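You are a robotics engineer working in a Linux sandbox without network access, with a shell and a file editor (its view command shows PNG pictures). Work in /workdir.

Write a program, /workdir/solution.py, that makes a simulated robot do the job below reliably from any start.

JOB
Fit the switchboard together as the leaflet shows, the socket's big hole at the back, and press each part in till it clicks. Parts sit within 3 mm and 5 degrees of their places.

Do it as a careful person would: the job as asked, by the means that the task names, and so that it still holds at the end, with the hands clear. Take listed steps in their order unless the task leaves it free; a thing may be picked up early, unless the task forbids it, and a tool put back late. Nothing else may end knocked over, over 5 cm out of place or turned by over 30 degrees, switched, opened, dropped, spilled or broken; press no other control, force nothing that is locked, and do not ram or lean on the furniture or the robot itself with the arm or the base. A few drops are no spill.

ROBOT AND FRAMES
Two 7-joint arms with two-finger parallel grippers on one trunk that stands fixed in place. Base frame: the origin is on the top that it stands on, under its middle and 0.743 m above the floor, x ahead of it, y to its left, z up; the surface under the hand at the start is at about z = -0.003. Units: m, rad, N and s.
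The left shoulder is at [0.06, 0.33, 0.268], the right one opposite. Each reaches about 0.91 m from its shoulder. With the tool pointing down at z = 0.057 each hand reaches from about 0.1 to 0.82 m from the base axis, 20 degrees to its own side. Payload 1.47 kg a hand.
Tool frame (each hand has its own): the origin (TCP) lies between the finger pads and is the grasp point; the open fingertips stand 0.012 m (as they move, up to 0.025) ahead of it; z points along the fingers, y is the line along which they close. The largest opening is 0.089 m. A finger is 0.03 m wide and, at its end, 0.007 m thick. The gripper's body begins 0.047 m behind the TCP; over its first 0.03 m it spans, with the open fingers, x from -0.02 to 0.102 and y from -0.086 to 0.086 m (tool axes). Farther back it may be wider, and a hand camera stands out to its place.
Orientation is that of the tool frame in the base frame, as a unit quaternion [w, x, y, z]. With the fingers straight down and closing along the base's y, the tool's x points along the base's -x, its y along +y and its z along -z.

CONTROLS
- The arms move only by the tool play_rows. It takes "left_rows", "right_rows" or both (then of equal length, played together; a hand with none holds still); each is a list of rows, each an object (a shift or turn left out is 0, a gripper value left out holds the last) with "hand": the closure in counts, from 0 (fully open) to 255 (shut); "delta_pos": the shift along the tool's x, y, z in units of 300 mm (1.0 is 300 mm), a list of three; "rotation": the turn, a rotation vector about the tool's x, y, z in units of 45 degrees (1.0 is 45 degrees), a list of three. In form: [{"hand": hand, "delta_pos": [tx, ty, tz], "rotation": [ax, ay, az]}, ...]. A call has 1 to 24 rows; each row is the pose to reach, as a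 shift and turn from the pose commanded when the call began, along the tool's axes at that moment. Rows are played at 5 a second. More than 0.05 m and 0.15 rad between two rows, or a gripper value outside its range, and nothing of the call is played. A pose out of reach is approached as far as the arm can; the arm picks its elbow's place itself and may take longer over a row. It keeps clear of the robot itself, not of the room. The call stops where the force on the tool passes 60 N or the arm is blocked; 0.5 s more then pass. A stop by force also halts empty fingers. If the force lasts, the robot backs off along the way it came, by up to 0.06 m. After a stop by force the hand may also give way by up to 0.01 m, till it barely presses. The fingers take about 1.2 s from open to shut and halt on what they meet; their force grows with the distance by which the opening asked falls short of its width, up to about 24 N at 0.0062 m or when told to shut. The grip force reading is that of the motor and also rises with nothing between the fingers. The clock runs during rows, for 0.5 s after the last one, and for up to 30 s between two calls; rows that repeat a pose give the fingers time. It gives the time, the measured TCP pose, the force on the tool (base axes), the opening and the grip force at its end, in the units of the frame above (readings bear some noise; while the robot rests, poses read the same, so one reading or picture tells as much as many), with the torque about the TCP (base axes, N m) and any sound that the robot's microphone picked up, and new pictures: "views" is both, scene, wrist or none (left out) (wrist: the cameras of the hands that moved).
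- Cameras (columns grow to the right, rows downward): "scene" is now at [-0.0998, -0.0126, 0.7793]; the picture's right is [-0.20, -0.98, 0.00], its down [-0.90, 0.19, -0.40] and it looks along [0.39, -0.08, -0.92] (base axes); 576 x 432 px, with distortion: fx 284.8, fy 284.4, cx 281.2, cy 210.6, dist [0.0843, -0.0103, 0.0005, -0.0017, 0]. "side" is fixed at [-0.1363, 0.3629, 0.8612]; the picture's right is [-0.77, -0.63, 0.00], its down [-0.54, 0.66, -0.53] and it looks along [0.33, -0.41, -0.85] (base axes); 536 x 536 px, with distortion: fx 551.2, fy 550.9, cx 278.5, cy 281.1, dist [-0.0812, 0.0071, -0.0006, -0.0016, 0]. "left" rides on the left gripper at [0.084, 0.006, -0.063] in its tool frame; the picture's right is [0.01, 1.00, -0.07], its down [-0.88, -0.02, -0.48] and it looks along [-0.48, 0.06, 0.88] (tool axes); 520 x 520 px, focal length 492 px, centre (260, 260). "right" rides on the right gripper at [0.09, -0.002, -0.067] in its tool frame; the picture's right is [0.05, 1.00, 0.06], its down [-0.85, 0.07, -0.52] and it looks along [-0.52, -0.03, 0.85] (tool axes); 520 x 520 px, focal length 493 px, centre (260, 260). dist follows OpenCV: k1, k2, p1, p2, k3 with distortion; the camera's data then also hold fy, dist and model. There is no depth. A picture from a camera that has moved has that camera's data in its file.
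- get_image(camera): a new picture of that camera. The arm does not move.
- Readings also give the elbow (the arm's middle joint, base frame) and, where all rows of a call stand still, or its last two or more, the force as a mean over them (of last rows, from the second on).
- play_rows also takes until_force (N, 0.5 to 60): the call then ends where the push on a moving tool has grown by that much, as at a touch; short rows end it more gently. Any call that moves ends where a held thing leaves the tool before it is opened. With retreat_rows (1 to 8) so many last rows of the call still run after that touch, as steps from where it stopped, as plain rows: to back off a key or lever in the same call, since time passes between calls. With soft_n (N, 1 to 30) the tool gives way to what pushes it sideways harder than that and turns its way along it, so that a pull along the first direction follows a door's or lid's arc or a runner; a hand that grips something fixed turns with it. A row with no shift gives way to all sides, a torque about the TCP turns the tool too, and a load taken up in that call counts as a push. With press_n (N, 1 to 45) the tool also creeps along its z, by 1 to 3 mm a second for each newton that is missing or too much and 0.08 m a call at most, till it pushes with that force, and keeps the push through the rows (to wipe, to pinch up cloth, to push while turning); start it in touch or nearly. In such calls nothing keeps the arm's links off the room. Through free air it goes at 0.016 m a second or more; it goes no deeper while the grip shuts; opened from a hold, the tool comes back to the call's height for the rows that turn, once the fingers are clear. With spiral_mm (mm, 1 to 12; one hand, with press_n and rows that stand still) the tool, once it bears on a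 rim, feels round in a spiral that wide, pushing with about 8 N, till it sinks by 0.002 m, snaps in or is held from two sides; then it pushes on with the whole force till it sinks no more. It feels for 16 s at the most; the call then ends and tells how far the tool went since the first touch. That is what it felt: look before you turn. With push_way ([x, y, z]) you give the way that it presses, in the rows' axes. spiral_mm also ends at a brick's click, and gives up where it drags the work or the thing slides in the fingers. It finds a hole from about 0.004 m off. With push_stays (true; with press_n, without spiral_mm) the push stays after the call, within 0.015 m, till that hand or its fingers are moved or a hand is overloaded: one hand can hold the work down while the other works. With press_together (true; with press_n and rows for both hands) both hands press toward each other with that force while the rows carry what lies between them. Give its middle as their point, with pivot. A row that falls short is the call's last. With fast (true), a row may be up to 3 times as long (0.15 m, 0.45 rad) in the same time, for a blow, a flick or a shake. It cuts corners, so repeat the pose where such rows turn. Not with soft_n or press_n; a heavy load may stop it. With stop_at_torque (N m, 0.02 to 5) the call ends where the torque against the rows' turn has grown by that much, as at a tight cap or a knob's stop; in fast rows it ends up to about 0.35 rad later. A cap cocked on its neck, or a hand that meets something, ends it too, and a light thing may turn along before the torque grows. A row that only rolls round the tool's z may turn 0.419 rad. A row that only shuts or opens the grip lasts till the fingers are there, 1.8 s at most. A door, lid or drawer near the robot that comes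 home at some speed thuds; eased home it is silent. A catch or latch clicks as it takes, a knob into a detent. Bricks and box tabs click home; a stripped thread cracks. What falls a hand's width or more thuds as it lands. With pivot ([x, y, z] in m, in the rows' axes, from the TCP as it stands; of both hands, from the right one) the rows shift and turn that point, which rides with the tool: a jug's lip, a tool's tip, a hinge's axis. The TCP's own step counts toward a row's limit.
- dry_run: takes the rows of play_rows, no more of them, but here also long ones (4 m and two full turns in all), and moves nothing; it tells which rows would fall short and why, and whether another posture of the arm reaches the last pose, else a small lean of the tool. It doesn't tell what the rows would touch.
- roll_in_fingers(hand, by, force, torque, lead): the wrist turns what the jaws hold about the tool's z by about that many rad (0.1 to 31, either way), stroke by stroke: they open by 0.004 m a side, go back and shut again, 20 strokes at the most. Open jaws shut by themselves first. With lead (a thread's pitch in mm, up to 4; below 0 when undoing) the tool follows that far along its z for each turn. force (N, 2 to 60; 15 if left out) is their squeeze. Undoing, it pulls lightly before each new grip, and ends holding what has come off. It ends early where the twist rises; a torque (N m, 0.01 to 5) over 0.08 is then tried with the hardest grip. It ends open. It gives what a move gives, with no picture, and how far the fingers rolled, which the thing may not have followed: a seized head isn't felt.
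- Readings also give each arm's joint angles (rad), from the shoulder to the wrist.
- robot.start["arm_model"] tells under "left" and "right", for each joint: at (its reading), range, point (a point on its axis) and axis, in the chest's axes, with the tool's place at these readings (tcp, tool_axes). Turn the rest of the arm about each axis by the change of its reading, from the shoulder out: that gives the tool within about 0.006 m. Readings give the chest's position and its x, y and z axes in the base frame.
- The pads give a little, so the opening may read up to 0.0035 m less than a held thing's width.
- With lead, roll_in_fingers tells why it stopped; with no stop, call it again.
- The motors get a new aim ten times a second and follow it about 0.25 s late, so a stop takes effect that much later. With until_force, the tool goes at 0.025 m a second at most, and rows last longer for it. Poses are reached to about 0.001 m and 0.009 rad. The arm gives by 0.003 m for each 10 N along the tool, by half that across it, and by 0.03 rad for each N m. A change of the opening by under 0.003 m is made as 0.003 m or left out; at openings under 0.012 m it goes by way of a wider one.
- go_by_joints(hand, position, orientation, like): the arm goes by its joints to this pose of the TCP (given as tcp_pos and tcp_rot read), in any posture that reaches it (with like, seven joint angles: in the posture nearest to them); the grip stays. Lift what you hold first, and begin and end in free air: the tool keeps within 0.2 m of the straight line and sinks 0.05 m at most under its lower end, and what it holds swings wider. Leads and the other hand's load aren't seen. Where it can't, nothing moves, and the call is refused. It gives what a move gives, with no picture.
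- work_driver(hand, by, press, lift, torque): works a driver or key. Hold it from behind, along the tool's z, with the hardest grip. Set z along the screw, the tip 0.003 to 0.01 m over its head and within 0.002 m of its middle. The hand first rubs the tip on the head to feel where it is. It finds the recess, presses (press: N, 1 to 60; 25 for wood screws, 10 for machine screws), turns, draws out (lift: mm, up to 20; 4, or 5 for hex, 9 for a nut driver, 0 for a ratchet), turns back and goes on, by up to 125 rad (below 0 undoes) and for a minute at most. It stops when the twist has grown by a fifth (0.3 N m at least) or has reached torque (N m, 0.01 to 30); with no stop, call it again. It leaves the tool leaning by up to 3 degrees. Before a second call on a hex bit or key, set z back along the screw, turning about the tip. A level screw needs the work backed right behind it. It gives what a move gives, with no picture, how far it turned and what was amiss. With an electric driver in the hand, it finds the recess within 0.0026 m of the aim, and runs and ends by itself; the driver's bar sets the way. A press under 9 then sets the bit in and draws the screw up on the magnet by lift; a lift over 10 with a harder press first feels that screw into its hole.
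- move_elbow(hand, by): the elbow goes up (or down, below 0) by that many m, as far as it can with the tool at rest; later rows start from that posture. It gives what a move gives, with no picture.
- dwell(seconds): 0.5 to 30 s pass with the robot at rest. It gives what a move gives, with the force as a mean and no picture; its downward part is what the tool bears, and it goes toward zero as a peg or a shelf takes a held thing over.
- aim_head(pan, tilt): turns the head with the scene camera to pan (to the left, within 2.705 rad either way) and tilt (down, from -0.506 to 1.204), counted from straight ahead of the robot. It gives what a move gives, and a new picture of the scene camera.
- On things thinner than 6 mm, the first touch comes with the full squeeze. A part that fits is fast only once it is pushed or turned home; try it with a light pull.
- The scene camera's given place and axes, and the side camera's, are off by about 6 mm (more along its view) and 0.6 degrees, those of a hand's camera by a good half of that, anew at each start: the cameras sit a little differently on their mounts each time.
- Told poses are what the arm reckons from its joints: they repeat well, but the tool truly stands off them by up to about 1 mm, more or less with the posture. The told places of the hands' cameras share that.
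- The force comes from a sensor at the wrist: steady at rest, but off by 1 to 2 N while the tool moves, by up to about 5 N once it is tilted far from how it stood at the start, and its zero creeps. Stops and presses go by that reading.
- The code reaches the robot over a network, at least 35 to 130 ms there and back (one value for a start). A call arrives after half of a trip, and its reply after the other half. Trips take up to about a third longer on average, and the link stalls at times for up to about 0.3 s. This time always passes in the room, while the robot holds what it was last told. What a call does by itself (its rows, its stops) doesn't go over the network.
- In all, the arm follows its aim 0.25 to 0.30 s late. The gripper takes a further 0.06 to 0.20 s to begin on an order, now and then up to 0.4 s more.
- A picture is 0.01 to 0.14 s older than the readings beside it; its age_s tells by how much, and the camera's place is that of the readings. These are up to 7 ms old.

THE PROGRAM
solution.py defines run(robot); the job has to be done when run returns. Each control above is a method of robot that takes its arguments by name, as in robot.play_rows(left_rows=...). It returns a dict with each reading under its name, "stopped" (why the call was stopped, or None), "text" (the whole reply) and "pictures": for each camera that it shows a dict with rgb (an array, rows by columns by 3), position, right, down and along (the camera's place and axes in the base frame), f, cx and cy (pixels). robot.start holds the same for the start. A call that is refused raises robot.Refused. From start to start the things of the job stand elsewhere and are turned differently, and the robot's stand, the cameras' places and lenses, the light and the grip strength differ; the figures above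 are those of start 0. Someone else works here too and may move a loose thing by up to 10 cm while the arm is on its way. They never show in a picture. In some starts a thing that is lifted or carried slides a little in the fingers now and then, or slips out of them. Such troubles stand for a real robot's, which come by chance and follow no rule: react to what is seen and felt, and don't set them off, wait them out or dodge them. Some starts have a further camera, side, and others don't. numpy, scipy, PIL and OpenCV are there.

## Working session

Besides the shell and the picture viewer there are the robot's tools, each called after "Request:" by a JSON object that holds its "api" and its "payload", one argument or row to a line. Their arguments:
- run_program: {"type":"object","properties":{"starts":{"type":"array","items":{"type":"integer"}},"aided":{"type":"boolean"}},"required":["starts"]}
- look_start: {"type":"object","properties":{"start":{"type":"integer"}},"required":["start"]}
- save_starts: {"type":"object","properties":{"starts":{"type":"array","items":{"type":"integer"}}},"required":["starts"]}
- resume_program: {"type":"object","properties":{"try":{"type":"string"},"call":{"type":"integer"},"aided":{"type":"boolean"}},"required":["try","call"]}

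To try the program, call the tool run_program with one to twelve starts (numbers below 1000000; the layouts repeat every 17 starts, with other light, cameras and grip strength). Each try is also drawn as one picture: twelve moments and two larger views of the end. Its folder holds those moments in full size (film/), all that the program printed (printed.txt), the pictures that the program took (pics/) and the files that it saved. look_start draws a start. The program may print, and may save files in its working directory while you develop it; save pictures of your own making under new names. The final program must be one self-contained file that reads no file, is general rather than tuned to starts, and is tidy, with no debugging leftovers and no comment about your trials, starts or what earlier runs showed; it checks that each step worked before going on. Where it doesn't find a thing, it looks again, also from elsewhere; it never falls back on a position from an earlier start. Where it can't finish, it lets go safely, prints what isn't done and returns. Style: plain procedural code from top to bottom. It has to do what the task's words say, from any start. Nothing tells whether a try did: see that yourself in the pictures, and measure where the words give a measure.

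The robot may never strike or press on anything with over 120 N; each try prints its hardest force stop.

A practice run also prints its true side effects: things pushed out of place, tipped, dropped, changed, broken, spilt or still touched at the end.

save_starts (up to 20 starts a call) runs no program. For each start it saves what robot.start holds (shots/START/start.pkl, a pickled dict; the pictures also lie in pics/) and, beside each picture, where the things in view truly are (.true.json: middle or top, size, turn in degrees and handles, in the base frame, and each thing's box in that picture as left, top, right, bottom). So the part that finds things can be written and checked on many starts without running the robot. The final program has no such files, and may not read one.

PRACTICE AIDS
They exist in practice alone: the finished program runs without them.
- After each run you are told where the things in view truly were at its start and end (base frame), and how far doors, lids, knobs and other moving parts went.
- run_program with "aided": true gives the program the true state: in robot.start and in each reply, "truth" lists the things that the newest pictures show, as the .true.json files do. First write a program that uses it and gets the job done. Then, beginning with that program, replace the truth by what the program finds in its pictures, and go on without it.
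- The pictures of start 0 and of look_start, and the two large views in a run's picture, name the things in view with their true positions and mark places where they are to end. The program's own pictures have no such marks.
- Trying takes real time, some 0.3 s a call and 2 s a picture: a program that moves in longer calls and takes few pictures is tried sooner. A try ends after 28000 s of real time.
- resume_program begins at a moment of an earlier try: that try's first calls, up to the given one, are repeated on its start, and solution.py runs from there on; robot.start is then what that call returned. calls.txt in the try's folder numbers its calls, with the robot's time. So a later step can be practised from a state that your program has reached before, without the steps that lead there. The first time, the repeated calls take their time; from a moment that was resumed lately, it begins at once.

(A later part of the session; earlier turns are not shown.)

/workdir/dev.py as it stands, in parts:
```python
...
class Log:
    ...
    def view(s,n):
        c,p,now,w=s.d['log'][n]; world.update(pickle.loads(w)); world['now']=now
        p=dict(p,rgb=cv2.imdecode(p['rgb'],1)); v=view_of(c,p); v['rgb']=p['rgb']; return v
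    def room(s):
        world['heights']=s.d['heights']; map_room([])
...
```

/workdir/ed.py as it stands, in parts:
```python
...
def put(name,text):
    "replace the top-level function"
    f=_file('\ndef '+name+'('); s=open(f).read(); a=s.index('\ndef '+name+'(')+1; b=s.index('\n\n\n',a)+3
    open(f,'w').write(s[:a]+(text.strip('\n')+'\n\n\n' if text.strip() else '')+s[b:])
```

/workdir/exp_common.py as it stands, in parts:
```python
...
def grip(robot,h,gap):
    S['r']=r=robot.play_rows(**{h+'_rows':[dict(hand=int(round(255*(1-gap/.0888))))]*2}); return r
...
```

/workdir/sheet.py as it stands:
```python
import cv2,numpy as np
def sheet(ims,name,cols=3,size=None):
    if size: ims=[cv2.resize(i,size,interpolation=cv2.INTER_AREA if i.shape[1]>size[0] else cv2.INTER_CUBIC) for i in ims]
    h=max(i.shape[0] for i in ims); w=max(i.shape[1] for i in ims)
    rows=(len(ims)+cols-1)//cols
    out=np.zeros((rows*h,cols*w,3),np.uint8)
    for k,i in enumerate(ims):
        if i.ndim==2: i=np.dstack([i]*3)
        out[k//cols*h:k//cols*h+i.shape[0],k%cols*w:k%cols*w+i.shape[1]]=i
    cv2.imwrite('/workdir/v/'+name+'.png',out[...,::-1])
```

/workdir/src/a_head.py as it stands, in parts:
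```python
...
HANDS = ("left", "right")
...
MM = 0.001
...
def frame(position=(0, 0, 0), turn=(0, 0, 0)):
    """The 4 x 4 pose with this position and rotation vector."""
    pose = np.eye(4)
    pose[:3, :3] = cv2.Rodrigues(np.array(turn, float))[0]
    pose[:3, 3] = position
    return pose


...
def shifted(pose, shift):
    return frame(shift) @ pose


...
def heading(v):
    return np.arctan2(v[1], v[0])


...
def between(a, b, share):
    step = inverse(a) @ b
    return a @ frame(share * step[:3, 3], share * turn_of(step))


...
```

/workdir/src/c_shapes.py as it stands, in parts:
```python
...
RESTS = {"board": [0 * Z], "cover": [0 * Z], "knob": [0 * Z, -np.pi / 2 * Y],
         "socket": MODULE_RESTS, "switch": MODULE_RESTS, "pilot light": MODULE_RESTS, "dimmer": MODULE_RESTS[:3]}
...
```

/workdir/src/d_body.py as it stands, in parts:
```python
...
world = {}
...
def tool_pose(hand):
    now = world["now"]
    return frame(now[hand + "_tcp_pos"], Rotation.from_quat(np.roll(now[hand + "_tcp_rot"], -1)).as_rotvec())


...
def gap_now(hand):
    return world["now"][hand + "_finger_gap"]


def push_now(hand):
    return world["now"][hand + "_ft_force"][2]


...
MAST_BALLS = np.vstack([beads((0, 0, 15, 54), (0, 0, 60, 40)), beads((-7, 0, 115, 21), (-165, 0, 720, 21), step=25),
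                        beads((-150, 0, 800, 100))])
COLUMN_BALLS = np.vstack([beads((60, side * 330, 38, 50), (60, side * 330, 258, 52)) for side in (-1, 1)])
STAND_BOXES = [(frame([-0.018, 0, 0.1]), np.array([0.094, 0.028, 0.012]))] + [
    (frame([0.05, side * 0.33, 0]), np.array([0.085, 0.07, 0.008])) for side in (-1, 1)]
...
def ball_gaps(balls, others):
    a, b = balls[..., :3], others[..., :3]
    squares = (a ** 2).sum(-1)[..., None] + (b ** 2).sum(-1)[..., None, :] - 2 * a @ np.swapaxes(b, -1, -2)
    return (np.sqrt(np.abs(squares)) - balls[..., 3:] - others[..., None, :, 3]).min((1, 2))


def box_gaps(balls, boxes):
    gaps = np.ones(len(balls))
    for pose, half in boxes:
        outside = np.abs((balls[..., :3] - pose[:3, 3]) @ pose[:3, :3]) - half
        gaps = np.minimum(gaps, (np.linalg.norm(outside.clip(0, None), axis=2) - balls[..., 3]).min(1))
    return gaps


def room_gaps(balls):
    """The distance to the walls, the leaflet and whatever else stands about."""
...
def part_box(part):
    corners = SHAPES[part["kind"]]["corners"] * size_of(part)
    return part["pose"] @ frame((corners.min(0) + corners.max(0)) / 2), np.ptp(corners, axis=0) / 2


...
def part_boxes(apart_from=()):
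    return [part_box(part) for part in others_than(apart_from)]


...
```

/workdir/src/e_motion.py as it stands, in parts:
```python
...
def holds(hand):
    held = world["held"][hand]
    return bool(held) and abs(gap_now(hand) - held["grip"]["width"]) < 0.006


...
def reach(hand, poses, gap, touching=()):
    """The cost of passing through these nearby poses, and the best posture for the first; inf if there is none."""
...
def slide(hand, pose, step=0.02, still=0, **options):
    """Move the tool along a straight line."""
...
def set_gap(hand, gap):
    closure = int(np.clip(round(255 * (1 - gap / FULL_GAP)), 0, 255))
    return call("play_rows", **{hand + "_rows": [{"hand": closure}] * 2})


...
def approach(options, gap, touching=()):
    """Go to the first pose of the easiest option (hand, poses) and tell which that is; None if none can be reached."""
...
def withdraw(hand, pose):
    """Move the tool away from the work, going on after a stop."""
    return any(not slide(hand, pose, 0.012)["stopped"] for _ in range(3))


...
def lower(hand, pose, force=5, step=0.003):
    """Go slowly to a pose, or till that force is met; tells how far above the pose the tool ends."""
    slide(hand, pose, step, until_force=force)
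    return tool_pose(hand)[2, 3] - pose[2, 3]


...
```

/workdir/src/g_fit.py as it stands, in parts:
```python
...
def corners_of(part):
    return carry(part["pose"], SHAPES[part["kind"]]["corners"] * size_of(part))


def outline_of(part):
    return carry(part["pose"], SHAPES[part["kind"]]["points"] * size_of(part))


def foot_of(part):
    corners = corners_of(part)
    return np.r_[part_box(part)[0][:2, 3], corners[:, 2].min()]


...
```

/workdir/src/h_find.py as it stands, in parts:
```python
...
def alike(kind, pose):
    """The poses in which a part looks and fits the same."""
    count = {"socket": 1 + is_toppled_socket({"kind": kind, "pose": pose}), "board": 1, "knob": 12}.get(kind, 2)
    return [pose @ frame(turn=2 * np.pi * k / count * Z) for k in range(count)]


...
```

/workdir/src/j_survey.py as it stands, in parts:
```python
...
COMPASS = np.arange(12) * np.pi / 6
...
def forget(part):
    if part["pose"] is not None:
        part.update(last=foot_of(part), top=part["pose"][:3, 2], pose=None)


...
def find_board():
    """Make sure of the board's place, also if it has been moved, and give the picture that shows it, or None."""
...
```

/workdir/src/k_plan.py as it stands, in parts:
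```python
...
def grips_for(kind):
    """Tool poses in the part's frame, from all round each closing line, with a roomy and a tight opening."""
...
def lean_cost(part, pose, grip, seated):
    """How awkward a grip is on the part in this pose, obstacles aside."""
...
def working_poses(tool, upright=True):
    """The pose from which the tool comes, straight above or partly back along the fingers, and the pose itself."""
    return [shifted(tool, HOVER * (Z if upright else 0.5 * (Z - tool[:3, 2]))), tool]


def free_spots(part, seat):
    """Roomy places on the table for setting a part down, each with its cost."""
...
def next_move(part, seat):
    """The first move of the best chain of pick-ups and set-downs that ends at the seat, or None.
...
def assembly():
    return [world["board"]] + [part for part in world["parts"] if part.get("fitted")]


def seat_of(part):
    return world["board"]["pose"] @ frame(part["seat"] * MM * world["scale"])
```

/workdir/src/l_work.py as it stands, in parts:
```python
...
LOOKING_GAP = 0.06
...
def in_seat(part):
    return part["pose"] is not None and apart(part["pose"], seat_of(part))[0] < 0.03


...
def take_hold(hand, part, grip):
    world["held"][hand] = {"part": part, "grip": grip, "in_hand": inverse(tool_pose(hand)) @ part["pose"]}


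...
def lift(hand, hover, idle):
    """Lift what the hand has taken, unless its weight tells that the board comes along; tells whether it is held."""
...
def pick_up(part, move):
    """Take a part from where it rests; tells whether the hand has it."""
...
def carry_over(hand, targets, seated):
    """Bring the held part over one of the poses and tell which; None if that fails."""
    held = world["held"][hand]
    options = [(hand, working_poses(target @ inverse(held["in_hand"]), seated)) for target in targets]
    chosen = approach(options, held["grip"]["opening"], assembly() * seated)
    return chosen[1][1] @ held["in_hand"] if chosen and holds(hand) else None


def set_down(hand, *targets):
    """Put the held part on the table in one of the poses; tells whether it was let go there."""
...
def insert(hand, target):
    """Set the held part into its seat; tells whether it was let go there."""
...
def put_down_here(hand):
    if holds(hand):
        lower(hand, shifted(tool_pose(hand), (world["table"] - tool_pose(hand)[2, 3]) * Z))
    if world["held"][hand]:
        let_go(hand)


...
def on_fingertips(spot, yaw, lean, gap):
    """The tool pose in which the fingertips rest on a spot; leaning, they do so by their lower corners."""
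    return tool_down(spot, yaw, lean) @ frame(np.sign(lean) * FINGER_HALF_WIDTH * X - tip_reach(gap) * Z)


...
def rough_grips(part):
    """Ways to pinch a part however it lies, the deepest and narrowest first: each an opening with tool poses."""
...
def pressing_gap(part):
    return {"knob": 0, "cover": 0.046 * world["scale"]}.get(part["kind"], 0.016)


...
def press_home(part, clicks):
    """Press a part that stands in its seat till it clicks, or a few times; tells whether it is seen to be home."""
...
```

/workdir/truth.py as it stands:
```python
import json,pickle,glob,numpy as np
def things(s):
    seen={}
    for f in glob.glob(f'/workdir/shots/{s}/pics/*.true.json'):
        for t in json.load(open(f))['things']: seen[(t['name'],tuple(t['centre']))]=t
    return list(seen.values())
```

```bash
cd /workdir && cat src/j_survey.py; cat dbg.py; cat dev.py; cat t8.py; cat ed.py; cat build.sh; cat st.sh an.sh lg.sh
```

```text
# ---------------------------------------------------------------- looking about

COMPASS = np.arange(12) * np.pi / 6
LOOK_LEANS = (0.5, 0.15, 0.85, -0.2)

# How far a part may be off: along and about three axes, and in size.
ON_TABLE = [0.004, 0.004, 0.0003, 0, 0, 0.05, 0]
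IN_HAND = [0.003, 0.0004, 0.003, 0.01, 0.1, 0.01, 0]
KNOB_IN_HAND = [0.0001, 0.0004, 0.003, 0.01, 0.02, 0, 0]
IN_SEAT = [0.001, 0.001, 0.006, 0.03, 0.08, 0.01, 0]
ASKEW = [0.003, 0.003, 0.003, 0.13, 0.13, 0.13, 0]


def take_view(hand):
    call("dwell", seconds=0.5)
    return view_of(hand, call("get_image", camera=hand)["pictures"][hand])


def overview():
    """The head's pictures of the whole table, with the arms out of the way."""
    for hand in HANDS:
        park(hand)
    return [view_of("scene", call("aim_head", pan=pan, tilt=1.1)["pictures"]["scene"]) for pan in (-1.2, 1.2, 0)]


def in_plain_sight(target, eye):
    """Whether the line of sight passes clear of the robot's stand and the leaflet."""
    line = np.c_[np.linspace(target, eye, 30), np.linspace(0.02, 0, 30)][None, 2:]
    fixed = np.vstack([MAST_BALLS] + [arm_balls(hand, PARKED)[0][0] for hand in HANDS])
    return (min(ball_gaps(line, fixed), box_gaps(line, STAND_BOXES[:1])) > 0
            and not (world["leaflet"] and covered([world["leaflet"]], line[0, :1, :3], eye)[0]))


def look(target, distance, leans=LOOK_LEANS, hands=HANDS, yaws=COMPASS):
    """A hand camera's picture of a point, from that far if there is room; None if it can't be had."""
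    for farther, lean in itertools.product((0, 0.07, 0.16, 0.25), leans):
        options = []
        for hand, yaw in itertools.product(hands, yaws):
            camera = tool_down((0, 0, 0), yaw, lean) @ world["mount"][hand]
            eye = target - (distance + farther) * camera[:3, 2]
            if in_plain_sight(target, eye):
                options.append((hand, [tool_down(eye - camera[:3, 3], yaw, lean)]))
        chosen = approach(options, FULL_GAP)
        if chosen:
            return take_view(chosen[0])
    return None


def missing():
    return [part for part in world["parts"] if part["pose"] is None]


def forget(part):
    if part["pose"] is not None:
        part.update(last=foot_of(part), top=part["pose"][:3, 2], pose=None)


def track(view, parts, doubt, axes=np.eye(3), others=(), enough=0.55):
    """Follow parts in a new picture; tells whether they are about where they were thought to be."""
    seen, match, others = parts, 0, others_than(parts) + list(others)
    for _ in range(4):
        again, better = fit([view], seen, doubt, others, axes, 4)
        if better < match + 0.01:
            break
        seen, match = again, better
    if parts[0]["kind"] == "cover":  # Its long edges match even where it has slid lengthwise.
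        again, better = best_fit(view, seen, [frame(k * 4 * MM * X) for k in range(-4, 5)], doubt, others, axes)
        if better > match + 0.05:
            seen, match = again, better
    if match > enough:
        for part, copy in zip(parts, seen):
            part["pose"] = copy["pose"]
    return match > enough


def follow_board(view, held=()):
    """Follow the board with all that it bears; tells whether it has stayed about where it was."""
    before = world["board"]["pose"]
    return track(view, assembly(), ON_TABLE, np.eye(3), held, 0.5) and apart(before, world["board"]["pose"])[0] < 0.007


def lose_moved(view, parts):
    """Forget the places of the parts that the picture ought to show and doesn't, and tell which they are."""
    gone = [part for part in parts if sight(view, corners_of(part))[1].all() and not track(view, [part], ON_TABLE)]
    for part in gone:
        forget(part)
    return gone


def end_for_end(part):
    return part["pose"] @ frame(2 * part_box(part)[1] * Z, np.pi * Y)


def note_pose(part, pose):
    """Note where a part is seen. The cover is taken to lie face up, and the knob to point the way it did before."""
    part["pose"] = pose
    if part["kind"] in ("cover", "knob") and pose[:3, 2] @ (part.get("top", Z) if part["kind"] == "knob" else Z) < 0:
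        part["pose"] = end_for_end(part)


def taker_of(seen):
    """The missing part that a sighting may be of; None if there is none, or a wall or another part is there."""
    middle = part_box(seen)[0][:3, 3]
    vacant = (box_gaps(np.r_[middle, 0.006][None, None], part_boxes()) > 0
              and all(middle[:2] @ normal < offset - 0.02 for normal, offset in world["walls"]))
    return next((part for part in missing() if vacant and part["kind"] == seen["kind"]), None)


def adopt(wanted, sightings):
    """Share out the best sightings among the wanted parts, no two in one place."""
    for part in wanted:
        part["pose"] = None
    for _, seen in sorted(sightings, key=lambda one: -one[0]):
        if taker_of(seen):
            note_pose(taker_of(seen), seen["pose"])


def promise_of(ground, hints):
    """How likely a missing part is to lie at each point of the table."""
    places = [(0.01, 0.3 * X)] + [(0.03, foot_of(part)) for part in others_than([])]
    for part in missing():
        places += hints.get(part["kind"], []) + ([(1, part["last"])] if "last" in part else [])
    spans = np.linalg.norm(ground[:, :, None] - [place for _, place in places], axis=3)
    promise = ((np.exp(-spans / 0.04) + 0.1 * np.exp(-spans / 0.15)) * [weight for weight, _ in places]).max(2)
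    if world["board"]["pose"] is not None:
        promise *= np.exp(-(np.linalg.norm(ground - foot_of(world["board"]), axis=2) / 0.35) ** 2)
    for normal, offset in world["walls"]:
        promise[ground[..., :2] @ normal > offset] = 0
    return promise


def chance_left(view, ground):
    """For each point of the table, the chance that a part there has gone unnoticed in the picture."""
    return np.where(ndimage.binary_erosion(sight(view, ground)[1], iterations=2), 0.05, 1)


def search(hints, distance, looks, earlier_views=()):
    """Look the table over till no part is missing: at what was just glimpsed, or else at the likeliest place."""
    ground, wanted, sightings, found = ground_points(0.02), missing(), [], []
    unseen = np.prod([1.0 - by_the_robot(ground)] + [chance_left(view, ground) for view in earlier_views], axis=0)
    for _ in range(looks):
        if not missing():
            break
        worth = unseen * ndimage.gaussian_filter(unseen * promise_of(ground, hints), 4)
        for _, seen in found:
            if taker_of(seen):
                worth = -np.linalg.norm(ground - foot_of(seen), axis=2)
        cell = np.unravel_index(worth.argmax(), worth.shape)
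        leans = LOOK_LEANS if unseen[cell] == 1 else world["random"].permutation(LOOK_LEANS)
        view, found = look(ground[cell], distance, leans), []
        unseen[np.linalg.norm(ground - ground[cell], axis=2) < 0.05] *= 0.3
        if view:
            unseen *= chance_left(view, ground)
            world["views"].append(view)
            wanted += lose_moved(view, others_than(wanted + assembly()))
            for kind in dict.fromkeys(part["kind"] for part in wanted):
                fresh = detect(view, kind)
                found += fresh
                sightings += [(merit, seen) for merit, seen in fresh if share_shown(view, seen) > 0.88]
                sizes = [seen["scale"] for _, seen in sightings if seen["kind"] == "board"]
                if sizes:
                    world["scale"], world["size doubt"] = sizes[0], 0.01
            adopt(wanted, sightings)
    return not missing()


def hints_in(views):
    """For each missing kind, the places where the head's pictures show something like it, each with a weight."""
    return {kind: [(score ** 4, foot_of({"kind": kind, "pose": pose}))
                   for tilt in RESTS[kind][:2] for score, pose in guesses(views, kind, tilt, 3)]
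            for kind in dict.fromkeys(part["kind"] for part in missing())}


def find_missing():
    """Look for the parts whose places are in doubt, first where they were last and then everywhere."""
    before = len(world["views"])
    if not (search({}, 0.3, 4 + len(missing())) or all([find_askew(part) for part in missing()])):
        search(hints_in(overview()), 0.4, 24, world["views"][before:])
    map_room(world["views"][before:])


def find_board():
    """Make sure of the board's place, also if it has been moved, and give the picture that shows it, or None."""
    slides, doubt = BAY_BY_BAY * 3, np.multiply(ON_TABLE, 2)
    for view in filter(None, (look(foot_of(world["board"]), distance) for distance in (0.3, 0.4, 0.55))):
        seen, match = best_fit(view, assembly(), slides, doubt)
        if match < 0.65:
            jumps = [frame([x, y, 0], yaw * Z) for x, y, yaw in world["random"].normal(0, [0.05, 0.05, 0.3], (400, 3))]
            seen, match = best_fit(view, best_fit(view, assembly(), slides + jumps, doubt)[0], slides, doubt)
        if match > 0.5:
            for part, copy in zip(assembly(), seen):
                part["pose"] = copy["pose"]
            follow_board(view)
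            return view
    return None


def is_over_seat(part):
    x, y, z = carry(inverse(seat_of(part)), part["pose"][:3, 3])
    return max(abs(x), abs(y)) < 0.004 and -0.012 < z < 0.018


def look_in_seat(view, part):
    """Note a missing part as standing in its seat if the picture shows it there."""
    starts = [dict(part, pose=seat_of(part) @ frame(height * MM * Z, yaw * Z))
              for height in (1, 7, 13) for yaw in (0, np.pi)]
    axes = world["board"]["pose"][:3, :3]
    fits = (fit([view], [start], np.multiply(IN_SEAT, 1.5), assembly(), axes) for start in starts)
    inside = [(seen, match) for (seen,), match in fits if is_over_seat(seen)]
    seen, match = max(inside, key=lambda one: one[1], default=(starts[0], 0))
    stuff, pixels = SHAPES[part["kind"]]["solids"][0]["stuff"], cap_pixels(view, seen)
    if match > 0.62 and len(pixels) and lookup(likeness(view, stuff), pixels).mean() > 0.35:
        part["pose"] = seen["pose"]


# ---------------------------------------------------------------- finding a part that lies askew

def odd_edges(view):
    """The pixels that show an edge which no known thing accounts for."""
    parts, eye = others_than([]), camera_pose(view)[:3, 3]
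    image = (np.sqrt(view["shades"]) * 170).clip(0, 255).astype(np.uint8)
    odd = (cv2.Canny(image, 14, 30, L2gradient=True) > 0) & ndimage.binary_erosion(view["robot"] > 8, iterations=5)
    pixels, across = np.argwhere(odd)[:, ::-1], unit(np.dstack(np.gradient(image.mean(2))[::-1])[odd])
    points = np.vstack([outline_of(part) for part in parts])
    tangents = np.vstack([SHAPES[part["kind"]]["tangents"] @ part["pose"][:3, :3].T for part in parts])
    known, ahead = project(view, np.array([points, points + MM * tangents])[:, ~covered(parts, points, eye)])[0]
    on_part = ((cdist(pixels, known) < 4.5) & (np.abs(across @ unit(ahead - known).T) < 0.2)).any(1)
    rays = far_points(view, pixels) - eye
    shares = (world["table"] - eye[2]) / np.minimum(rays[:, 2:], -0.1) * np.linspace(0.5, 1, 20)
    odd[odd] = ~on_part & (room_gaps(np.insert(eye + shares[..., None] * rays[:, None], 3, 0.005, axis=2)) > 0)
    return odd & (share_of(odd, 7) > 0.09)


def scattered(count, shift, turn):
    """Poses strewn about the identity."""
    poses, random = np.tile(np.eye(4), (count, 1, 1)), world["random"]
    poses[:, :3, :3] = Rotation.from_rotvec(random.normal(0, turn, (count, 3))).as_matrix()
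    poses[:, :3, 3] = random.normal(0, shift, (count, 3))
    return poses


def askew_guesses(views, kind, place):
    """Poses near a place, with any tilt, in which a part's edges pass close to the pictures' odd edges."""
    random, shape = world["random"], SHAPES[kind]
    middle, half = part_box({"kind": kind, "pose": np.eye(4)})
    some = random.choice(np.flatnonzero(~shape["faint"]), 100)
    points = np.insert(carry(inverse(middle), shape["points"][some] * world["scale"]), 3, 0, axis=1)
    misses = [ndimage.distance_transform_edt(~odd_edges(view)) for view in views]

    def merit(poses, width):
        total = 0
        for view, miss in zip(views, misses):
            eye = np.einsum("nij,ni->nj", poses[:, :3, :3], camera_pose(view)[:3, 3] - poses[:, :3, 3])
            facing = np.maximum(eye @ shape["first"][some].T, eye @ shape["second"][some].T) > 0
            off = lookup(miss, project(view, placed(poses, points)[..., :3])[0])
            total += (facing / (1 + (off / width) ** 2)).sum(1) / facing.sum(1)
        return total

    poses = scattered(20000, [0.07, 0.07, 0.015], 2)
    poses[:, :3, 3] += [place[0], place[1], world["table"] + 0.025]
    for width, count in ((16, 3000), (9, 1500), (5, 600), (3, 200), (2, 40)):
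        merits = merit(poses, width)
        best = np.argsort(-merits)[:count]
        poses, merits = poses[best], merits[best]
        for _ in range(30):
            trials = poses @ scattered(count, 0.4 * MM * width, 0.4 * MM * width / np.sqrt(half @ half - half ** 2))
            tried = merit(trials, width)
            poses[tried > merits], merits = trials[tried > merits], np.maximum(tried, merits)
    return list(poses)


def fit_askew(views, kind, place):
    """The match and the pose of the best fit of a part that may lie anyhow near a place."""
    others, middle = others_than([]), part_box({"kind": kind, "pose": np.eye(4)})[0]
    quarter_turns = [frame(turn=turn) for turn in Rotation.create_group("O").as_rotvec()]

    def fit_at(centre):
        guess = {"kind": kind, "pose": centre @ inverse(middle)}
        (seen,), match = fit(views, [guess], ASKEW, others, centre[:3, :3], 1)
        outline = outline_of(seen)
        buried = covered(others, outline, outline + MM * Z) | (outline[:, 2] < world["table"] - 0.003)
        return match - buried.mean(), seen["pose"] @ middle

    found, hints = [], []
    for _ in range(5):
        found = sorted(found + [fit_at(centre) for centre in hints + askew_guesses(views, kind, place)],
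                       key=lambda one: -one[0])[:10]
        hints = [centre for _, centre in found] + [found[0][1] @ turn for turn in quarter_turns]
        if found[0][0] > 0.85:
            break
    return found[0][0], found[0][1] @ inverse(middle)


def find_askew(part):
    """Look from all round for a part that may have come to rest on or against something; tells whether it is found."""
    for place in [part["last"]] + [foot_of(other) for other in others_than([]) if other["kind"] in ("board", "cover")]:
        looks = [look(place, 0.3, (0, -0.25, 0.2), HANDS, yaws) for yaws in np.split(COMPASS, 4)] + [look(place, 0.3)]
        views = list(filter(None, looks))
        match, pose = fit_askew(views, part["kind"], place) if views else (0, None)
        if match > 0.68:
            note_pose(part, pose)
            return True
    return False


# ---------------------------------------------------------------- the first survey

def close_views():
    """Close pictures from several sides with each hand: of the board, or else of a part that the hand can get to."""
    views = []
    for hand in sorted(HANDS, key=lambda hand: -np.abs(posture_now(hand) - PARKED).max()):
        for yaws, leans in zip(np.split(COMPASS, 3), [(0, 0.25, 0.6), (0.9, 0.6, 0.1), (0, 0.25, 0.6)]):
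            looks = (look(part_box(part)[0][:3, 3], 0.22, leans, [hand], yaws) for part in others_than([]))
            views += itertools.islice(filter(None, looks), 1)
    return views


def true_up():
    """Calibrate on close pictures. If they disagree, as when a thing is moved meanwhile, begin afresh."""
    for attempt in range(3):
        if attempt:
            world.update(views=[], fix={camera: np.eye(4) for camera in world["fix"]})
            find_board()
            doubt_all()
            find_missing()
        views = close_views()
        if all(calibrate(views + world["views"])[:len(views)]):
            return


def place_leaflet(scenes):
    """Find the leaflet with a further look toward it, or to all sides of the board if it hasn't shown yet."""
    leaflet = find_leaflet(scenes + world["views"])
    sides = carry(world["board"]["pose"], 0.17 * np.array([X, Y, -X, -Y]))
    places = [(foot_of(leaflet) + foot_of(world["board"])) / 2] if leaflet else sides
    world["views"] += filter(None, [look(place, 0.55) for place in places])
    world["leaflet"] = find_leaflet(scenes + world["views"]) or leaflet


def survey():
    """Find the parts and what stands round them; tells whether all were found."""
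    world["board"] = {"kind": "board", "pose": None}
    world["parts"] = [world["board"]] + [{"kind": kind, "pose": None, "seat": seat} for kind, seat in STEPS]
    for hand in HANDS:
        stand_up(hand)
    scenes = overview()
    world["walls"] = find_walls(scenes)
    if not search(hints_in(scenes), 0.45, 16):
        for part in world["parts"]:
            forget(part)
        if not search(hints_in(scenes), 0.3, 30):
            return False
    calibrate(world["views"])
    place_leaflet(scenes)
    map_room(scenes + world["views"])
    true_up()
    return True




# ======== debugging wrappers (development only)
import pickle, time, traceback, os
np.set_printoptions(precision=4, suppress=True, linewidth=200)
DBG = dict(n=0, depth=0, pics=0, log=[], f=None, calls=0)
def L(*a):
    if DBG['f'] is None: DBG['f'] = open('log.txt', 'w')
    print('[%d %.0f]' % (DBG['calls'], world['now'].get('time', 0)) + '  ' * DBG['depth'], *a, file=DBG['f'], flush=True)
def _short(x):
    if isinstance(x, dict):
        if 'kind' in x: return x['kind']
        if 'grip' in x and 'seats' in x:
            ln = lambda T: round(np.degrees(np.arctan2((T @ x['grip']['tool'])[2, 0], -(T @ x['grip']['tool'])[2, 2])))
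            return 'move(%s n%d w%.0f lean %d/%d to %s)' % (x['grip']['hand'], 2 - x['seats'], x['grip']['width'] * 1000, ln(x['from']), ln(x['to']), x['to'][:2, 3].round(3))
        if 'camera' in x: return 'view%d' % x.get('n', -1)
        return '{}'
    if isinstance(x, np.ndarray): return str(x[:3, 3].round(4)) if x.shape == (4, 4) else str(x.round(3)) if x.size < 8 else 'arr'
    if isinstance(x, (list, tuple)): return '[%d]' % len(x)
    if isinstance(x, float): return '%.4f' % x
    return str(x)
def _wrap(name, enter=True, only_false=False):
    f = globals().get(name)
    if f is None: return
    def g(*a, **k):
        text = name + '(' + ', '.join(map(_short, a[:4])) + ')'
        if enter: L(text); DBG['depth'] += 1
        try: r = f(*a, **k)
        finally: DBG['depth'] -= enter
        if not only_false or r is None or (not isinstance(r, np.ndarray) and not r): L((name if enter else text), '->', _short(r))
        return r
    globals()[name] = g
_call = call
def call(control, **a):
    DBG['calls'] += 1
    try: r = _call(control, **a)
    except world['robot'].Refused as e:
        L('REFUSED', control, str(e)[:200]); raise
    h = a.get('hand') or ('left' if 'left_rows' in a else 'right')
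    if r.get('stopped') or r.get('heard') or 'press_n' in a:
        L('!', control, {k: v for k, v in a.items() if k in ('press_n', 'until_force', 'spiral_mm')}, (r.get('stopped') or '')[:150 if 'spiral_mm' in a else 50], r.get('heard', ''), r[h + '_tcp_pos'], r[h + '_ft_force'], r[h + '_finger_gap'], (r['stopped'] or '')[50:130] if a.get('until_force', 0) > 20 else '')
    if 'out of reach' in r.get('text', ''): L('SHORT', r['text'][r['text'].index('out of reach'):][48:130].split('\n')[0])
    if r.get('truth'): DBG['truth'] = r['truth']
    return r
_view_of = view_of
def view_of(c, p):
    v = _view_of(c, p); v['n'] = len(DBG['log'])
    q = dict(p, rgb=cv2.imencode('.png', p['rgb'])[1])
    DBG['log'].append((c, q, {k: x for k, x in world['now'].items() if k not in ('pictures', 'text')},
                       pickle.dumps({k: world.get(k) for k in ('table', 'scale', 'parts', 'board', 'fix', 'held', 'walls', 'leaflet', 'mount', 'size doubt')})))
    return v
_fit = fit
def fit(*a, **k):
    r = _fit(*a, **k); DBG.setdefault('fits', []).append(r); del DBG['fits'][:-20]; return r
_track = track
def track(view, parts, doubt, *a, **k):
    before = parts[0]['pose'].copy()
    r = _track(view, parts, doubt, *a, **k); seen, m = next((f for f in DBG['fits'] if f[0][0]['pose'] is parts[0]['pose']), DBG['fits'][-1])
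    axes = a[0] if a else np.eye(3)
    L('track v%d' % view['n'], parts[0]['kind'], len(parts), 'm%.2f' % m, 'mm', ((seen[0]['pose'][:3, 3] - before[:3, 3]) @ axes * 1000).round(1), 'deg', np.degrees(turn_of(seen[0]['pose'] @ inverse(before)) @ axes).round(1), '' if r else 'FAIL')
    DBG.setdefault('tracks', []).append((view['n'], [dict(kind=p['kind'], pose=p['pose']) for p in seen], m))
    return r
_calibrate = calibrate
def calibrate(views):
    r = _calibrate(views); L('calibrate', len(views), ''.join('+' if a else '-' for a in r), 'table %.4f scale %.4f' % (world['table'], world['scale']), *[(world['fix'][h][:3, 3] * 1000).round(1) for h in HANDS]); return r
_adopt = adopt
def adopt(w, s):
    _adopt(w, s); L('adopt', *['%s:%s' % (p['kind'][:3], None if p['pose'] is None else '%s/%.2f/%d' % (foot_of(p)[:2].round(3), max((m for m, q in s if q['pose'] is p['pose']), default=0), np.degrees(np.arccos(p['pose'][2, 2].clip(-1, 1))))) for p in w])
_fit_askew = fit_askew
def fit_askew(views, kind, place):
    m, pose = _fit_askew(views, kind, place); L('stray_cloud', len(views), '%.2f' % m, pose[:3, 3].round(3), 'tilt %d' % np.degrees(np.arccos(pose[2, 2].clip(-1, 1))))
    DBG.setdefault('clouds', []).append((len(DBG['log']), place, pose)); return m, pose
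_bear_down = bear_down
def bear_down(hand, pose, force):
    c = world['clicks']; h = _bear_down(hand, pose, force); B = world['board']['pose'][:3, :3]; r = world['now']
    L('bear %.0f' % force, ((tool_pose(hand) - pose)[:3, 3] @ B * 1000).round(1), 'F', (np.array(r[hand + '_ft_force']) @ B).round(0), 'gap %.1f' % (gap_now(hand) * 1000), '*' * (world['clicks'] - c), ' '.join((r['stopped'] or '').split()[6:17]))
    return h
_survey = survey
def survey():
    r = _survey()
    if r: call('aim_head', pan=float(heading(foot_of(world['board']) + 0.1 * X)), tilt=1.1)
    return r
for _n in ('survey', 'search', 'true_up', 'fit_part', 'pick_up', 'set_down', 'insert', 'press_home', 'drag', 'find_board', 'look_in_seat', 'fish_out', 'find_askew', 'turn_over', 'hand_over'): _wrap(_n)
for _n in ('look', 'next_move', 'lower', 'height_in_seat', 'push_in', 'feel_in'): _wrap(_n, False)
for _n in ('travel', 'withdraw', 'carry_over', 'is_right_way_round', 'follow_board', 'work_at', 'lift'): _wrap(_n, False, True)
_run = run
def run(robot):
    t = time.time()
    try: _run(robot)
    except Exception: L(traceback.format_exc()); print("CRASH", traceback.format_exc()[-100:])
    L('real %.0f cpu %.0f' % (time.time() - t, time.process_time()))
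    pickle.dump(dict(log=DBG['log'], tracks=DBG.get('tracks'), clouds=DBG.get('clouds'), heights=world['heights']), open('log.pkl', 'wb'))
import pickle,json,glob,time,sys
exec(''.join(open(f).read() for f in sorted(glob.glob('/workdir/src/*.py'))))
from sheet import sheet
from truth import things
np.set_printoptions(precision=4,suppress=True,linewidth=170)
def loadpic(f):
    d=json.load(open(f[:-4]+'.json')); d['rgb']=cv2.imread(f)[...,::-1].copy(); return d
exec(open('/workdir/exp_truth.py').read())
class Fake: pass
def load_run(run):
    s=int(run.split('start')[1]); r=Fake(); r.start=pickle.load(open(f'/workdir/shots/{s}/start.pkl','rb')); begin(r)
    V=[]
    for l in pickle.load(open(f'/workdir/runs/{run}/log.pkl','rb')):
        world['now']=l[2]; v=view_of(l[0],l[1]); v['rgb']=l[1]['rgb']; v['log_']=l; V.append(v)
    return s,V
RUNS=['007_start%d'%k for k in (1,2,3,4,5,6,7,8,9,10,12,16)]+['006_start13']
def crop(v,parts,text='',size=200,others=(),pad=12):
    e=edges_in(v,parts,list(others),2); uv=project(v,e[0] if e else corners_of(parts[0]))[0]; w=np.ptp(uv,axis=0).max()+2*pad; lo=(uv.min(0)+uv.max(0))/2-w/2; z=size/w
    I=cv2.warpAffine(np.uint8((v['shades']*170).clip(0,255)),np.array([[z,0,-lo[0]*z],[0,z,-lo[1]*z]]),(size,size),flags=cv2.INTER_CUBIC)
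    for a in (uv-lo)*z: I[int(a[1]+.5),int(a[0]+.5)]=(255,255,0)
    cv2.putText(I,text,(2,12),0,.42,(0,255,0),1); return I
class Log:
    def __init__(s,run):
        run=glob.glob(f'/workdir/runs/*{run}')[-1]; s.d=pickle.load(open(run+'/log.pkl','rb'))
        r=Fake(); r.start=pickle.load(open('/workdir/shots/0/start.pkl','rb')); begin(r)
    def view(s,n):
        c,p,now,w=s.d['log'][n]; world.update(pickle.loads(w)); world['now']=now
        p=dict(p,rgb=cv2.imdecode(p['rgb'],1)); v=view_of(c,p); v['rgb']=p['rgb']; return v
    def room(s):
        world['heights']=s.d['heights']; map_room([])
    def show(s,n,marks=True):
        v=s.view(n); I=np.uint8((v['rgb']*(170/np.percentile(v['rgb'],85))).clip(0,255)); T=[t for t in s.d['tracks'] or [] if t[0]==n]
        for k,(_,P,m) in enumerate(T if marks else []):
            e=edges_in(v,P,[p for t in T if t[1][0]['kind']!=P[0]['kind'] for p in t[1]],2)
            if e:
                for a in project(v,e[0])[0]: cv2.circle(I,(int(a[0]+.5),int(a[1]+.5)),1,[(255,255,0),(0,255,0),(255,0,255)][k%3],-1)
        cv2.putText(I,str(n),(4,20),0,.7,(255,255,0),2); return I
def why(part,top=5):
    out=[]
    for pose in alike(part['kind'],part['pose']):
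        for g in grips_for(part['kind']):
            if lean_cost(part,pose,g,False)==np.inf: continue
            T=pose@g['tool']; h=g['hand']; gap=g['opening']; rows=[]
            for P in working_poses(T):
                bulk,fing=(placed(P[None],b) for b in hand_balls(h,gap)); whole=np.concatenate([bulk,fing],1); Q=postures_for(h,P)
                rows.append([box_gaps(bulk,part_boxes([part]))[0]-.004,box_gaps(fing,part_boxes([part]))[0],box_gaps(whole,STAND_BOXES)[0]-.005,ball_gaps(whole,MAST_BALLS)[0]-.005,room_gaps(whole)[0]-.005,arm_clearance(h,Q,gap,PARKED).max() if len(Q) else -1])
            rows=np.array(rows); out.append((rows.min(),h,round(g['width']*1000),round(np.degrees(np.arctan2(T[2,0],-T[2,2]))),round(np.degrees(heading(T[:,0]))),(rows*1000).round().clip(-99,99).astype(int).tolist()))
    for o in sorted(out,key=lambda o:-o[0])[:top]: print('   ',*o[1:])
from dev import *
for s in range(17):
    r=Fake(); r.start=pickle.load(open(f'shots/{s}/start.pkl','rb')); begin(r)
    try: from_truth(things(s),True)
    except IndexError: print(s,'no board'); continue
    out=[]
    for p in world['parts'][1:]:
        t=time.time(); m=next_move(p,seat_of(p)); dt=time.time()-t
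        ln=lambda T:round(np.degrees(np.arctan2((T@m['grip']['tool'])[2,0],-(T@m['grip']['tool'])[2,2])))
        o=p['kind'][:3]+(f" {m['grip']['hand'][0]}{2-m['seats']} {ln(m['from'])}/{ln(m['to'])}" if m else f' NONE')
        p['pose']=seat_of(p); p['fitted']=True
        pl=next((lean for lean in (0, 0.35, -0.35, 0.65, -0.52, 0.9) if min(reach(h,working_poses(P),LOOKING_GAP,assembly())[0] for h in HANDS for P in pressing_poses(p,lean))<np.inf),'NOPRESS')
        out.append(o+(f' P{pl}' if pl else '')+(' %.0fs'%dt if dt>5 else ''))
    print(s,' | '.join(out))
import re,glob
def _file(key):
    F=[f for f in sorted(glob.glob('/workdir/src/*.py')) if key in open(f).read()]; assert len(F)==1,(key,F); return F[0]
def sub(a,b):
    f=_file(a); s=open(f).read(); assert s.count(a)==1,(a,s.count(a)); open(f,'w').write(s.replace(a,b))
def put(name,text):
    "replace the top-level function"
    f=_file('\ndef '+name+'('); s=open(f).read(); a=s.index('\ndef '+name+'(')+1; b=s.index('\n\n\n',a)+3
    open(f,'w').write(s[:a]+(text.strip('\n')+'\n\n\n' if text.strip() else '')+s[b:])
#!/bin/bash
# build.sh [extra files]: joins the sections into solution.py
cd /workdir; cat src/*.py "$@" > solution.py
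for d in runs/$1_start*; do echo == $d $(tail -1 $d/printed.txt | cut -c1-50); grep "TOSS\|stray_cloud\|fish_out ->\|Error\|fit_part(\|insert ->\|press_home -> F\|drag ->\|find_askew(\|pick_up -> F\|set_down ->\|find_board -> N" $d/log.txt | grep "^\[\|Error" | sed 's/  */ /g; s/^\[\([0-9]*\) [0-9]*\]/\1/; s/fit_part/#/; s/ -> /:/; s/True/T/; s/False/F/; s/stray_cloud/askew/; s/TOSS.*/TOSS/' | tr '\n' ';' | cut -c1-${2:-900}; echo; done
#!/bin/bash
# an.sh NNN : anomalies per try
for d in runs/$1_start*; do echo "== $d $(tail -1 $d/log.txt) refused $(grep -c REFUSED $d/log.txt)"; grep "insert -> F\|press_home -> F\|pick_up -> F\|set_down -> F\|drag(\|SHORT\|held thing\|its limit\|Traceback\|follow_board\|work_at\|blocked\|thud" $d/log.txt | sed 's/  */ /g; s/play_rows//; s/stopped in row//; s/until_force/uf/; s/(.*-> False/ F/; s/-> False/F/' | cut -c1-${2:-60} | head -${3:-14} | tr '\n' ';'; echo; done
#!/bin/bash
# lg.sh run first_call last_call
awk -v a=$2 -v b=$3 '{n=substr($1,2)+0} n>=a && n<=b' runs/$1/log.txt | grep -v "search\|fit_part ->\|look(.*view\|pick_up(\|-> True" | sed 's/stopped in row \([0-9]*\) ([a-z]* hand):/r\1/; s/play_rows //; s/the force on the to*/F/; s/  */ /g; s/until_force/uf/' | cut -c1-${4:-150}
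```

```bash
cd /workdir && cp -r src src_bak7 && grep -n "def alike" -A16 src/*.py | cut -d- -f3- ; grep -n "def resting" -A8 src/*.py | cut -d- -f3-; grep -n "def is_toppled_socket" -A4 src/*.py| cut -d- -f3-; grep -n "def foot_of" -A6 src/*.py| cut -d- -f3-; grep -n "def outline_of" -A4 src/*.py| cut -d- -f3-; grep -n "def by_the_robot" -A8 src/*.py| cut -d- -f3-; cat exp_truth.py; cat exp12.py; ls runs | tail -12; cat runs/039_start204/printed.txt | tail -5
```

```text
src/h_find.py:3:def alike(kind, pose):
    """The poses in which a part looks and fits the same."""
    count = {"socket": 1 + is_toppled_socket({"kind": kind, "pose": pose}), "board": 1, "knob": 12}.get(kind, 2)
    return [pose @ frame(turn=2 * np.pi * k / count * Z) for k in range(count)]


def resting(kind, spot, yaw, tilt):
    pose = frame([spot[0], spot[1], world["table"]], yaw * Z) @ frame(turn=tilt)
    return shifted(pose, -(SHAPES[kind]["corners"] @ pose[2, :3]).min() * world["scale"] * Z)


def ramp(values, low, high):
    return ((values - low) / (high - low)).clip(0, 1)


def likeness(view, stuff):
    """How much each pixel looks like the stuff, from 0 to 1."""
src/h_find.py:9:def resting(kind, spot, yaw, tilt):
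    pose = frame([spot[0], spot[1], world["table"]], yaw * Z) @ frame(turn=tilt)
    return shifted(pose, -(SHAPES[kind]["corners"] @ pose[2, :3]).min() * world["scale"] * Z)


def ramp(values, low, high):
    return ((values - low) / (high - low)).clip(0, 1)


src/g_fit.py:16:def is_toppled_socket(part):
    """Which way round a socket is can be told for certain only while it stands upright."""
    return part["kind"] == "socket" and part["pose"][2, 2] < 0.9


src/g_fit.py:11:def foot_of(part):
    corners = corners_of(part)
    return np.r_[part_box(part)[0][:2, 3], corners[:, 2].min()]


def is_toppled_socket(part):
    """Which way round a socket is can be told for certain only while it stands upright."""
src/g_fit.py:7:def outline_of(part):
    return carry(part["pose"], SHAPES[part["kind"]]["points"] * size_of(part))


def foot_of(part):
src/i_room.py:58:def by_the_robot(ground):
    """Which points of the table lie under the robot's feet or its mast, or right beside them."""
    from_feet = box_gaps(np.insert(ground.reshape(-1, 1, 3), 3, 0, axis=2), STAND_BOXES[1:]).reshape(ground.shape[:2])
    return (from_feet < 0.03) | (np.hypot(ground[..., 0] / 1.3, ground[..., 1]) < 0.09)


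def map_room(views):
    """Note down to what height the pictures show each place to be free, the parts and the leaflet aside,
    and how far each point of the room is from what may stand there."""
KIND={'switchboard back':'board','socket module':'socket','switch module':'switch','pilot light module':'pilot light','dimmer module':'dimmer','cover plate':'cover','dimmer knob':'knob'}
def true_pose(t):
    k=KIND[t['name']]; c=SHAPES[k]['corners']*world['scale']
    return frame(t['centre'],np.radians(t['yaw'])*Z)@frame(turn=-np.radians(82.75 if t['tilt']==83 else t['tilt'])*Y)@frame(-(c.min(0)+c.max(0))/2)
def from_truth(T,tall=False):
    b=[t for t in T if t['name']=='switchboard back'][0]
    world['scale']=b['size'][0]/.19; world['table']=b['foot_top_z'][0]
    P=[dict(kind=KIND[t['name']],pose=true_pose(t)) for t in T if t['name'] in KIND]
    for p in P: p['pose']=shifted(p['pose'],(world['table']-carry(p['pose'],SHAPES[p['kind']]['corners']*world['scale'])[:,2].min())*Z)
    world['board']=[p for p in P if p['kind']=='board'][0]; world['parts']=[world['board']]
    for k,s in STEPS:
        c=[p for p in P if p['kind']==k and 'seat' not in p]
        if c: c[0]['seat']=s; world['parts'].append(c[0])
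    G=np.stack(np.meshgrid(*[np.arange(n) for n in ROOM_CELLS],indexing='ij'),-1)*ROOM_CELL+ROOM_CORNER
    occ=np.zeros(ROOM_CELLS,bool); occ[0,0,0]=True; world['walls']=[]
    for t in T:
        if t['name'] in KIND: continue
        F=frame(t['centre'],np.radians(t['yaw'])*Z); s=np.array(t['size']); L=carry(inverse(F),G)
        if 'leaflet' in t['name']:
            sg=np.sign(carry(inverse(F),world['board']['pose'][:3,3])[1])
            occ|=(abs(L)<s/2).all(-1)&(L[...,2]+s[2]/2<(s[1]/2-sg*L[...,1])*2.05)
            n=-sg*F[:2,1]
            if 'switch' in t['name']: world['walls'].append((n,n@F[:2,3]+s[1]/2))
        else:
            h=t['foot_top_z'][1]
            if 45<t['tilt']<135: s=np.array(sorted(s,key=lambda a:-abs(a-(h-t['foot_top_z'][0])))); s=np.array([.1,.1,0])
            occ|=(abs(L[...,:2])<s[:2]/2).all(-1)&(G[...,2]<(.22 if tall else h))
    world['room']=ndimage.distance_transform_edt(~occ)*ROOM_CELL-ROOM_CELL/2

_fit_part = fit_part
def fit_part(part):
    if part['kind'] == 'cover' and not DBG.get('flipped'):
        DBG['flipped'] = True
        forget(part); find_missing(); turn_over(part)
    return _fit_part(part)
037_start200
037_start201
038_start111
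038_start200
038_start201
038_start202
039_start201
039_start203
039_start204
039_start205
039_start206
039_start207
Not fitted: dimmer, cover, knob
```

```bash
cd /workdir && diff -rq src src_bak7; cat > e90.py <<'EOF'
from ed import *
put('drag', '''
def roomy_ways(place, length, apart_from):
    """Shifts over the table that lead from a place toward open ground, the best first."""
    obstacles = part_boxes(apart_from) + STAND_BOXES[1:]

    def room_along(way):
        path = np.c_[place + np.outer([0.5, 1], way), np.zeros(2)][:, None]
        from_robot = ball_gaps(path, np.vstack([MAST_BALLS, COLUMN_BALLS])) - 0.03
        return np.min([box_gaps(path, obstacles), room_gaps(path + [0, 0, 0.02, 0]), from_robot], axis=0).sum()

    return sorted((length * frame(turn=yaw * Z)[:3, 0] for yaw in COMPASS), key=room_along, reverse=True)


def drag(part):
    """Draw a part that can't be gripped where it lies toward open ground, with the fingertips on its top."""
    top, gap = np.r_[foot_of(part)[:2], corners_of(part)[:, 2].max()], pressing_gap(part)
    touches = [on_fingertips(top, yaw, lean, gap) for yaw in COMPASS for lean in WORKING_LEANS]
    for way in [] if in_seat(part) else roomy_ways(foot_of(part), 0.05, [part])[:4]:
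        options = [(hand, working_poses(touch, False) + [shifted(touch, way)]) for hand in HANDS for touch in touches]
        chosen = approach(options, gap, [part])
        if chosen:
            hand, (hover, touch, _) = chosen
            slide(hand, between(hover, touch, 0.6), still=1)
            lower(hand, shifted(touch, -0.008 * Z), 2, MM)
            slide(hand, shifted(tool_pose(hand), way), 0.005, press_n=3, push_way=(-touch[2, :3]).tolist())
            return withdraw(hand, shifted(hover, way))
    world["barred"].clear()
    return False
''')
put('fish_out', '''
def eased_over(part):
    """A part's pose about its foot, turned some of the way toward the nearest tilt at which it can rest."""
    poses = alike(part["kind"], part["pose"])
    ups = np.array([pose[:3, :3] @ frame(turn=tilt)[2, :3] for pose in poses for tilt in RESTS[part["kind"]]])
    return frame(turn=0.4 * np.cross(ups[ups[:, 2].argmax()], Z)) @ shifted(part["pose"], -foot_of(part))


def fish_out(part):
    """Grab a part anyhow and put it down on open ground; tells whether there was a way to try that."""
    raised, eased = foot_of(part)[2] > world["table"] + 0.005, eased_over(part)
    tries = ((approach([(hand, working_poses(tool, raised)) for hand in HANDS for tool in tools], gap, [part]), gap)
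             for gap, tools in rough_grips(part))
    chosen, gap = next((one for one in tries if one[0]), (None, None))
    if not chosen:
        return False
    hand, (hover, tool) = chosen
    idle = push_now(hand)
    lower(hand, tool)
    set_gap(hand, 0)
    take_hold(hand, part, {"width": max(gap_now(hand), 0.01), "opening": gap})
    lift(hand, hover, idle)
    for spot, _ in free_spots(part, seat_of(part)):
        targets = [frame([*spot, world["table"]], yaw * Z) @ eased for yaw in COMPASS]
        if not holds(hand) or carry_over(hand, targets, False) is not None:
            break
    put_down_here(hand)
    forget(part)
    return True
''')
put('advance', '''
def seat_in_reach(part):
    """Whether there is room for a hand to set a part into its seat, and to press it there."""
    kind, touching = part["kind"], assembly() + [part]
    setting = ((grip["hand"], pose @ grip["tool"], grip["opening"]) for grip in grips_for(kind)
               for pose in alike(kind, seat_of(part)) if lean_cost(part, pose, grip, True) < np.inf)
    pressing = ((hand, pose, LOOKING_GAP)
                for lean in WORKING_LEANS for pose in pressing_poses(part, lean) for hand in HANDS)
    return all(any(reach(hand, working_poses(tool), gap, touching)[0] < np.inf for hand, tool, gap in options)
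               for options in (setting, pressing))


def shift_board(part):
    """Pinch the board and slide it a little, so that a part's seat gets more room; tells whether that was done."""
    board, width = world["board"], 2 * part_box(world["board"])[1][1]
    borne = assembly() + [part] * int(in_seat(part))
    tools = [board["pose"] @ on_fingertips([x, 0, 0.012], yaw, lean, width)
             for x in (0, -0.04, 0.04, -0.075, 0.075) for yaw in (0, np.pi) for lean in WORKING_LEANS[:3]]
    for way in roomy_ways(seat_of(part)[:3, 3], 0.04, borne)[:5]:
        rim = np.insert(outline_of(board) + way + 0.01 * Z, 3, 0.012, axis=1)[None]
        free = min(box_gaps(rim, part_boxes(borne) + STAND_BOXES), room_gaps(rim), ball_gaps(rim, MAST_BALLS)) > 0
        options = [(hand, working_poses(tool) + [shifted(tool, way)]) for hand in HANDS for tool in tools if free]
        chosen = approach(options, width + 0.02, borne)
        if chosen:
            hand, (hover, tool, end) = chosen
            if lower(hand, tool) < 0.004:
                set_gap(hand, width - 0.012)
                slide(hand, end, 0.005, until_force=12)
                set_gap(hand, width + 0.02)
            moved = (tool_pose(hand) - tool)[:3, 3] * [1, 1, 0]
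            for one in borne:
                one["pose"] = shifted(one["pose"], moved)
            return withdraw(hand, shifted(hover, moved)) and bool(find_board())
    return False


def advance(part, clicks):
    """Take the next step toward having a part fitted; tells whether it went as planned."""
    if not seat_in_reach(part) and shift_board(part):
        return True
    move = next_move(part, seat_of(part))
    if not move:
        return fish_out(part) or drag(part)
    if not pick_up(part, move):
        return False
    part["pushes"] = 0
    if not move["seats"]:
        return set_down(move["grip"]["hand"], move["to"])
    return insert(move["grip"]["hand"], move["to"]) and press_home(part, clicks)
''')
EOF
python e90.py && sed -i "s/'turn_over', 'hand_over')/'turn_over', 'hand_over', 'shift_board')/; s/'work_at', 'lift')/'work_at', 'lift', 'seat_in_reach')/" dbg.py && cat > t72.py <<'EOF'
from dev import *
lg=Log('039_start204'); n=len(lg.d['log'])-1; v=lg.view(n); lg.room()
print([(p['kind'],p.get('fitted'),None if p['pose'] is None else foot_of(p).round(3)) for p in world['parts']])
world['board']=world['parts'][0]; world['held']=dict.fromkeys(HANDS)
print(np.degrees(heading(world['board']['pose'][:,0])))
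P=[p for p in world['parts'][1:] if not p.get('fitted')]
for p in P:
    t=time.time(); print(p['kind'],seat_in_reach(p),'%.1f'%(time.time()-t))
borne=assembly()
for way in roomy_ways(seat_of(P[0])[:3,3],0.04,borne)[:5]:
    rim = np.insert(outline_of(world['board']) + way + 0.01 * Z, 3, 0.012, axis=1)[None]
    g=box_gaps(rim, part_boxes(borne) + STAND_BOXES), room_gaps(rim), ball_gaps(rim, MAST_BALLS)
    for o in borne: o['pose']=shifted(o['pose'],way)
    print(way,np.ravel(g),[seat_in_reach(p) for p in P])
    for o in borne: o['pose']=shifted(o['pose'],-way)
    width=2*part_box(world['board'])[1][1]
    tools = [world['board']["pose"] @ on_fingertips([x, 0, 0.012], yaw, lean, width) for x in (0, -0.04, 0.04, -0.075, 0.075) for yaw in (0, np.pi) for lean in WORKING_LEANS[:3]]
    print('   ',sum(reach(h,working_poses(T)+[shifted(T,way)],width+.02,borne)[0]<np.inf for h in HANDS for T in tools))
EOF
export OMP_NUM_THREADS=1; python t72.py
```

```text
[('board', None, array([ 0.125, -0.107, -0.002])), ('socket', True, array([ 0.126, -0.156,  0.01 ])), ('switch', True, array([ 0.125, -0.119,  0.01 ])), ('switch', True, array([ 0.124, -0.094,  0.01 ])), ('pilot light', True, array([ 0.124, -0.07 ,  0.01 ])), ('dimmer', None, None), ('cover', None, array([ 0.287, -0.094, -0.002])), ('knob', None, array([ 0.338, -0.273, -0.002]))]
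91.66882869164027
dimmer False 0.1
cover True 0.0
knob True 0.0
[ 0.0346 -0.02    0.    ] [0.0209 0.183  0.0641] [True, True, True]
    38
[0.04 0.   0.  ] [0.041  0.1785 0.0666] [True, True, True]
    38
[ 0.02   -0.0346  0.    ] [0.0063 0.1957 0.0542] [True, True, True]
    36
[0.0346 0.02   0.    ] [0.0511 0.1836 0.0615] [True, True, True]
    38
[-0.   -0.04  0.  ] [0.001  0.1846 0.0382] [True, True, True]
    30
```

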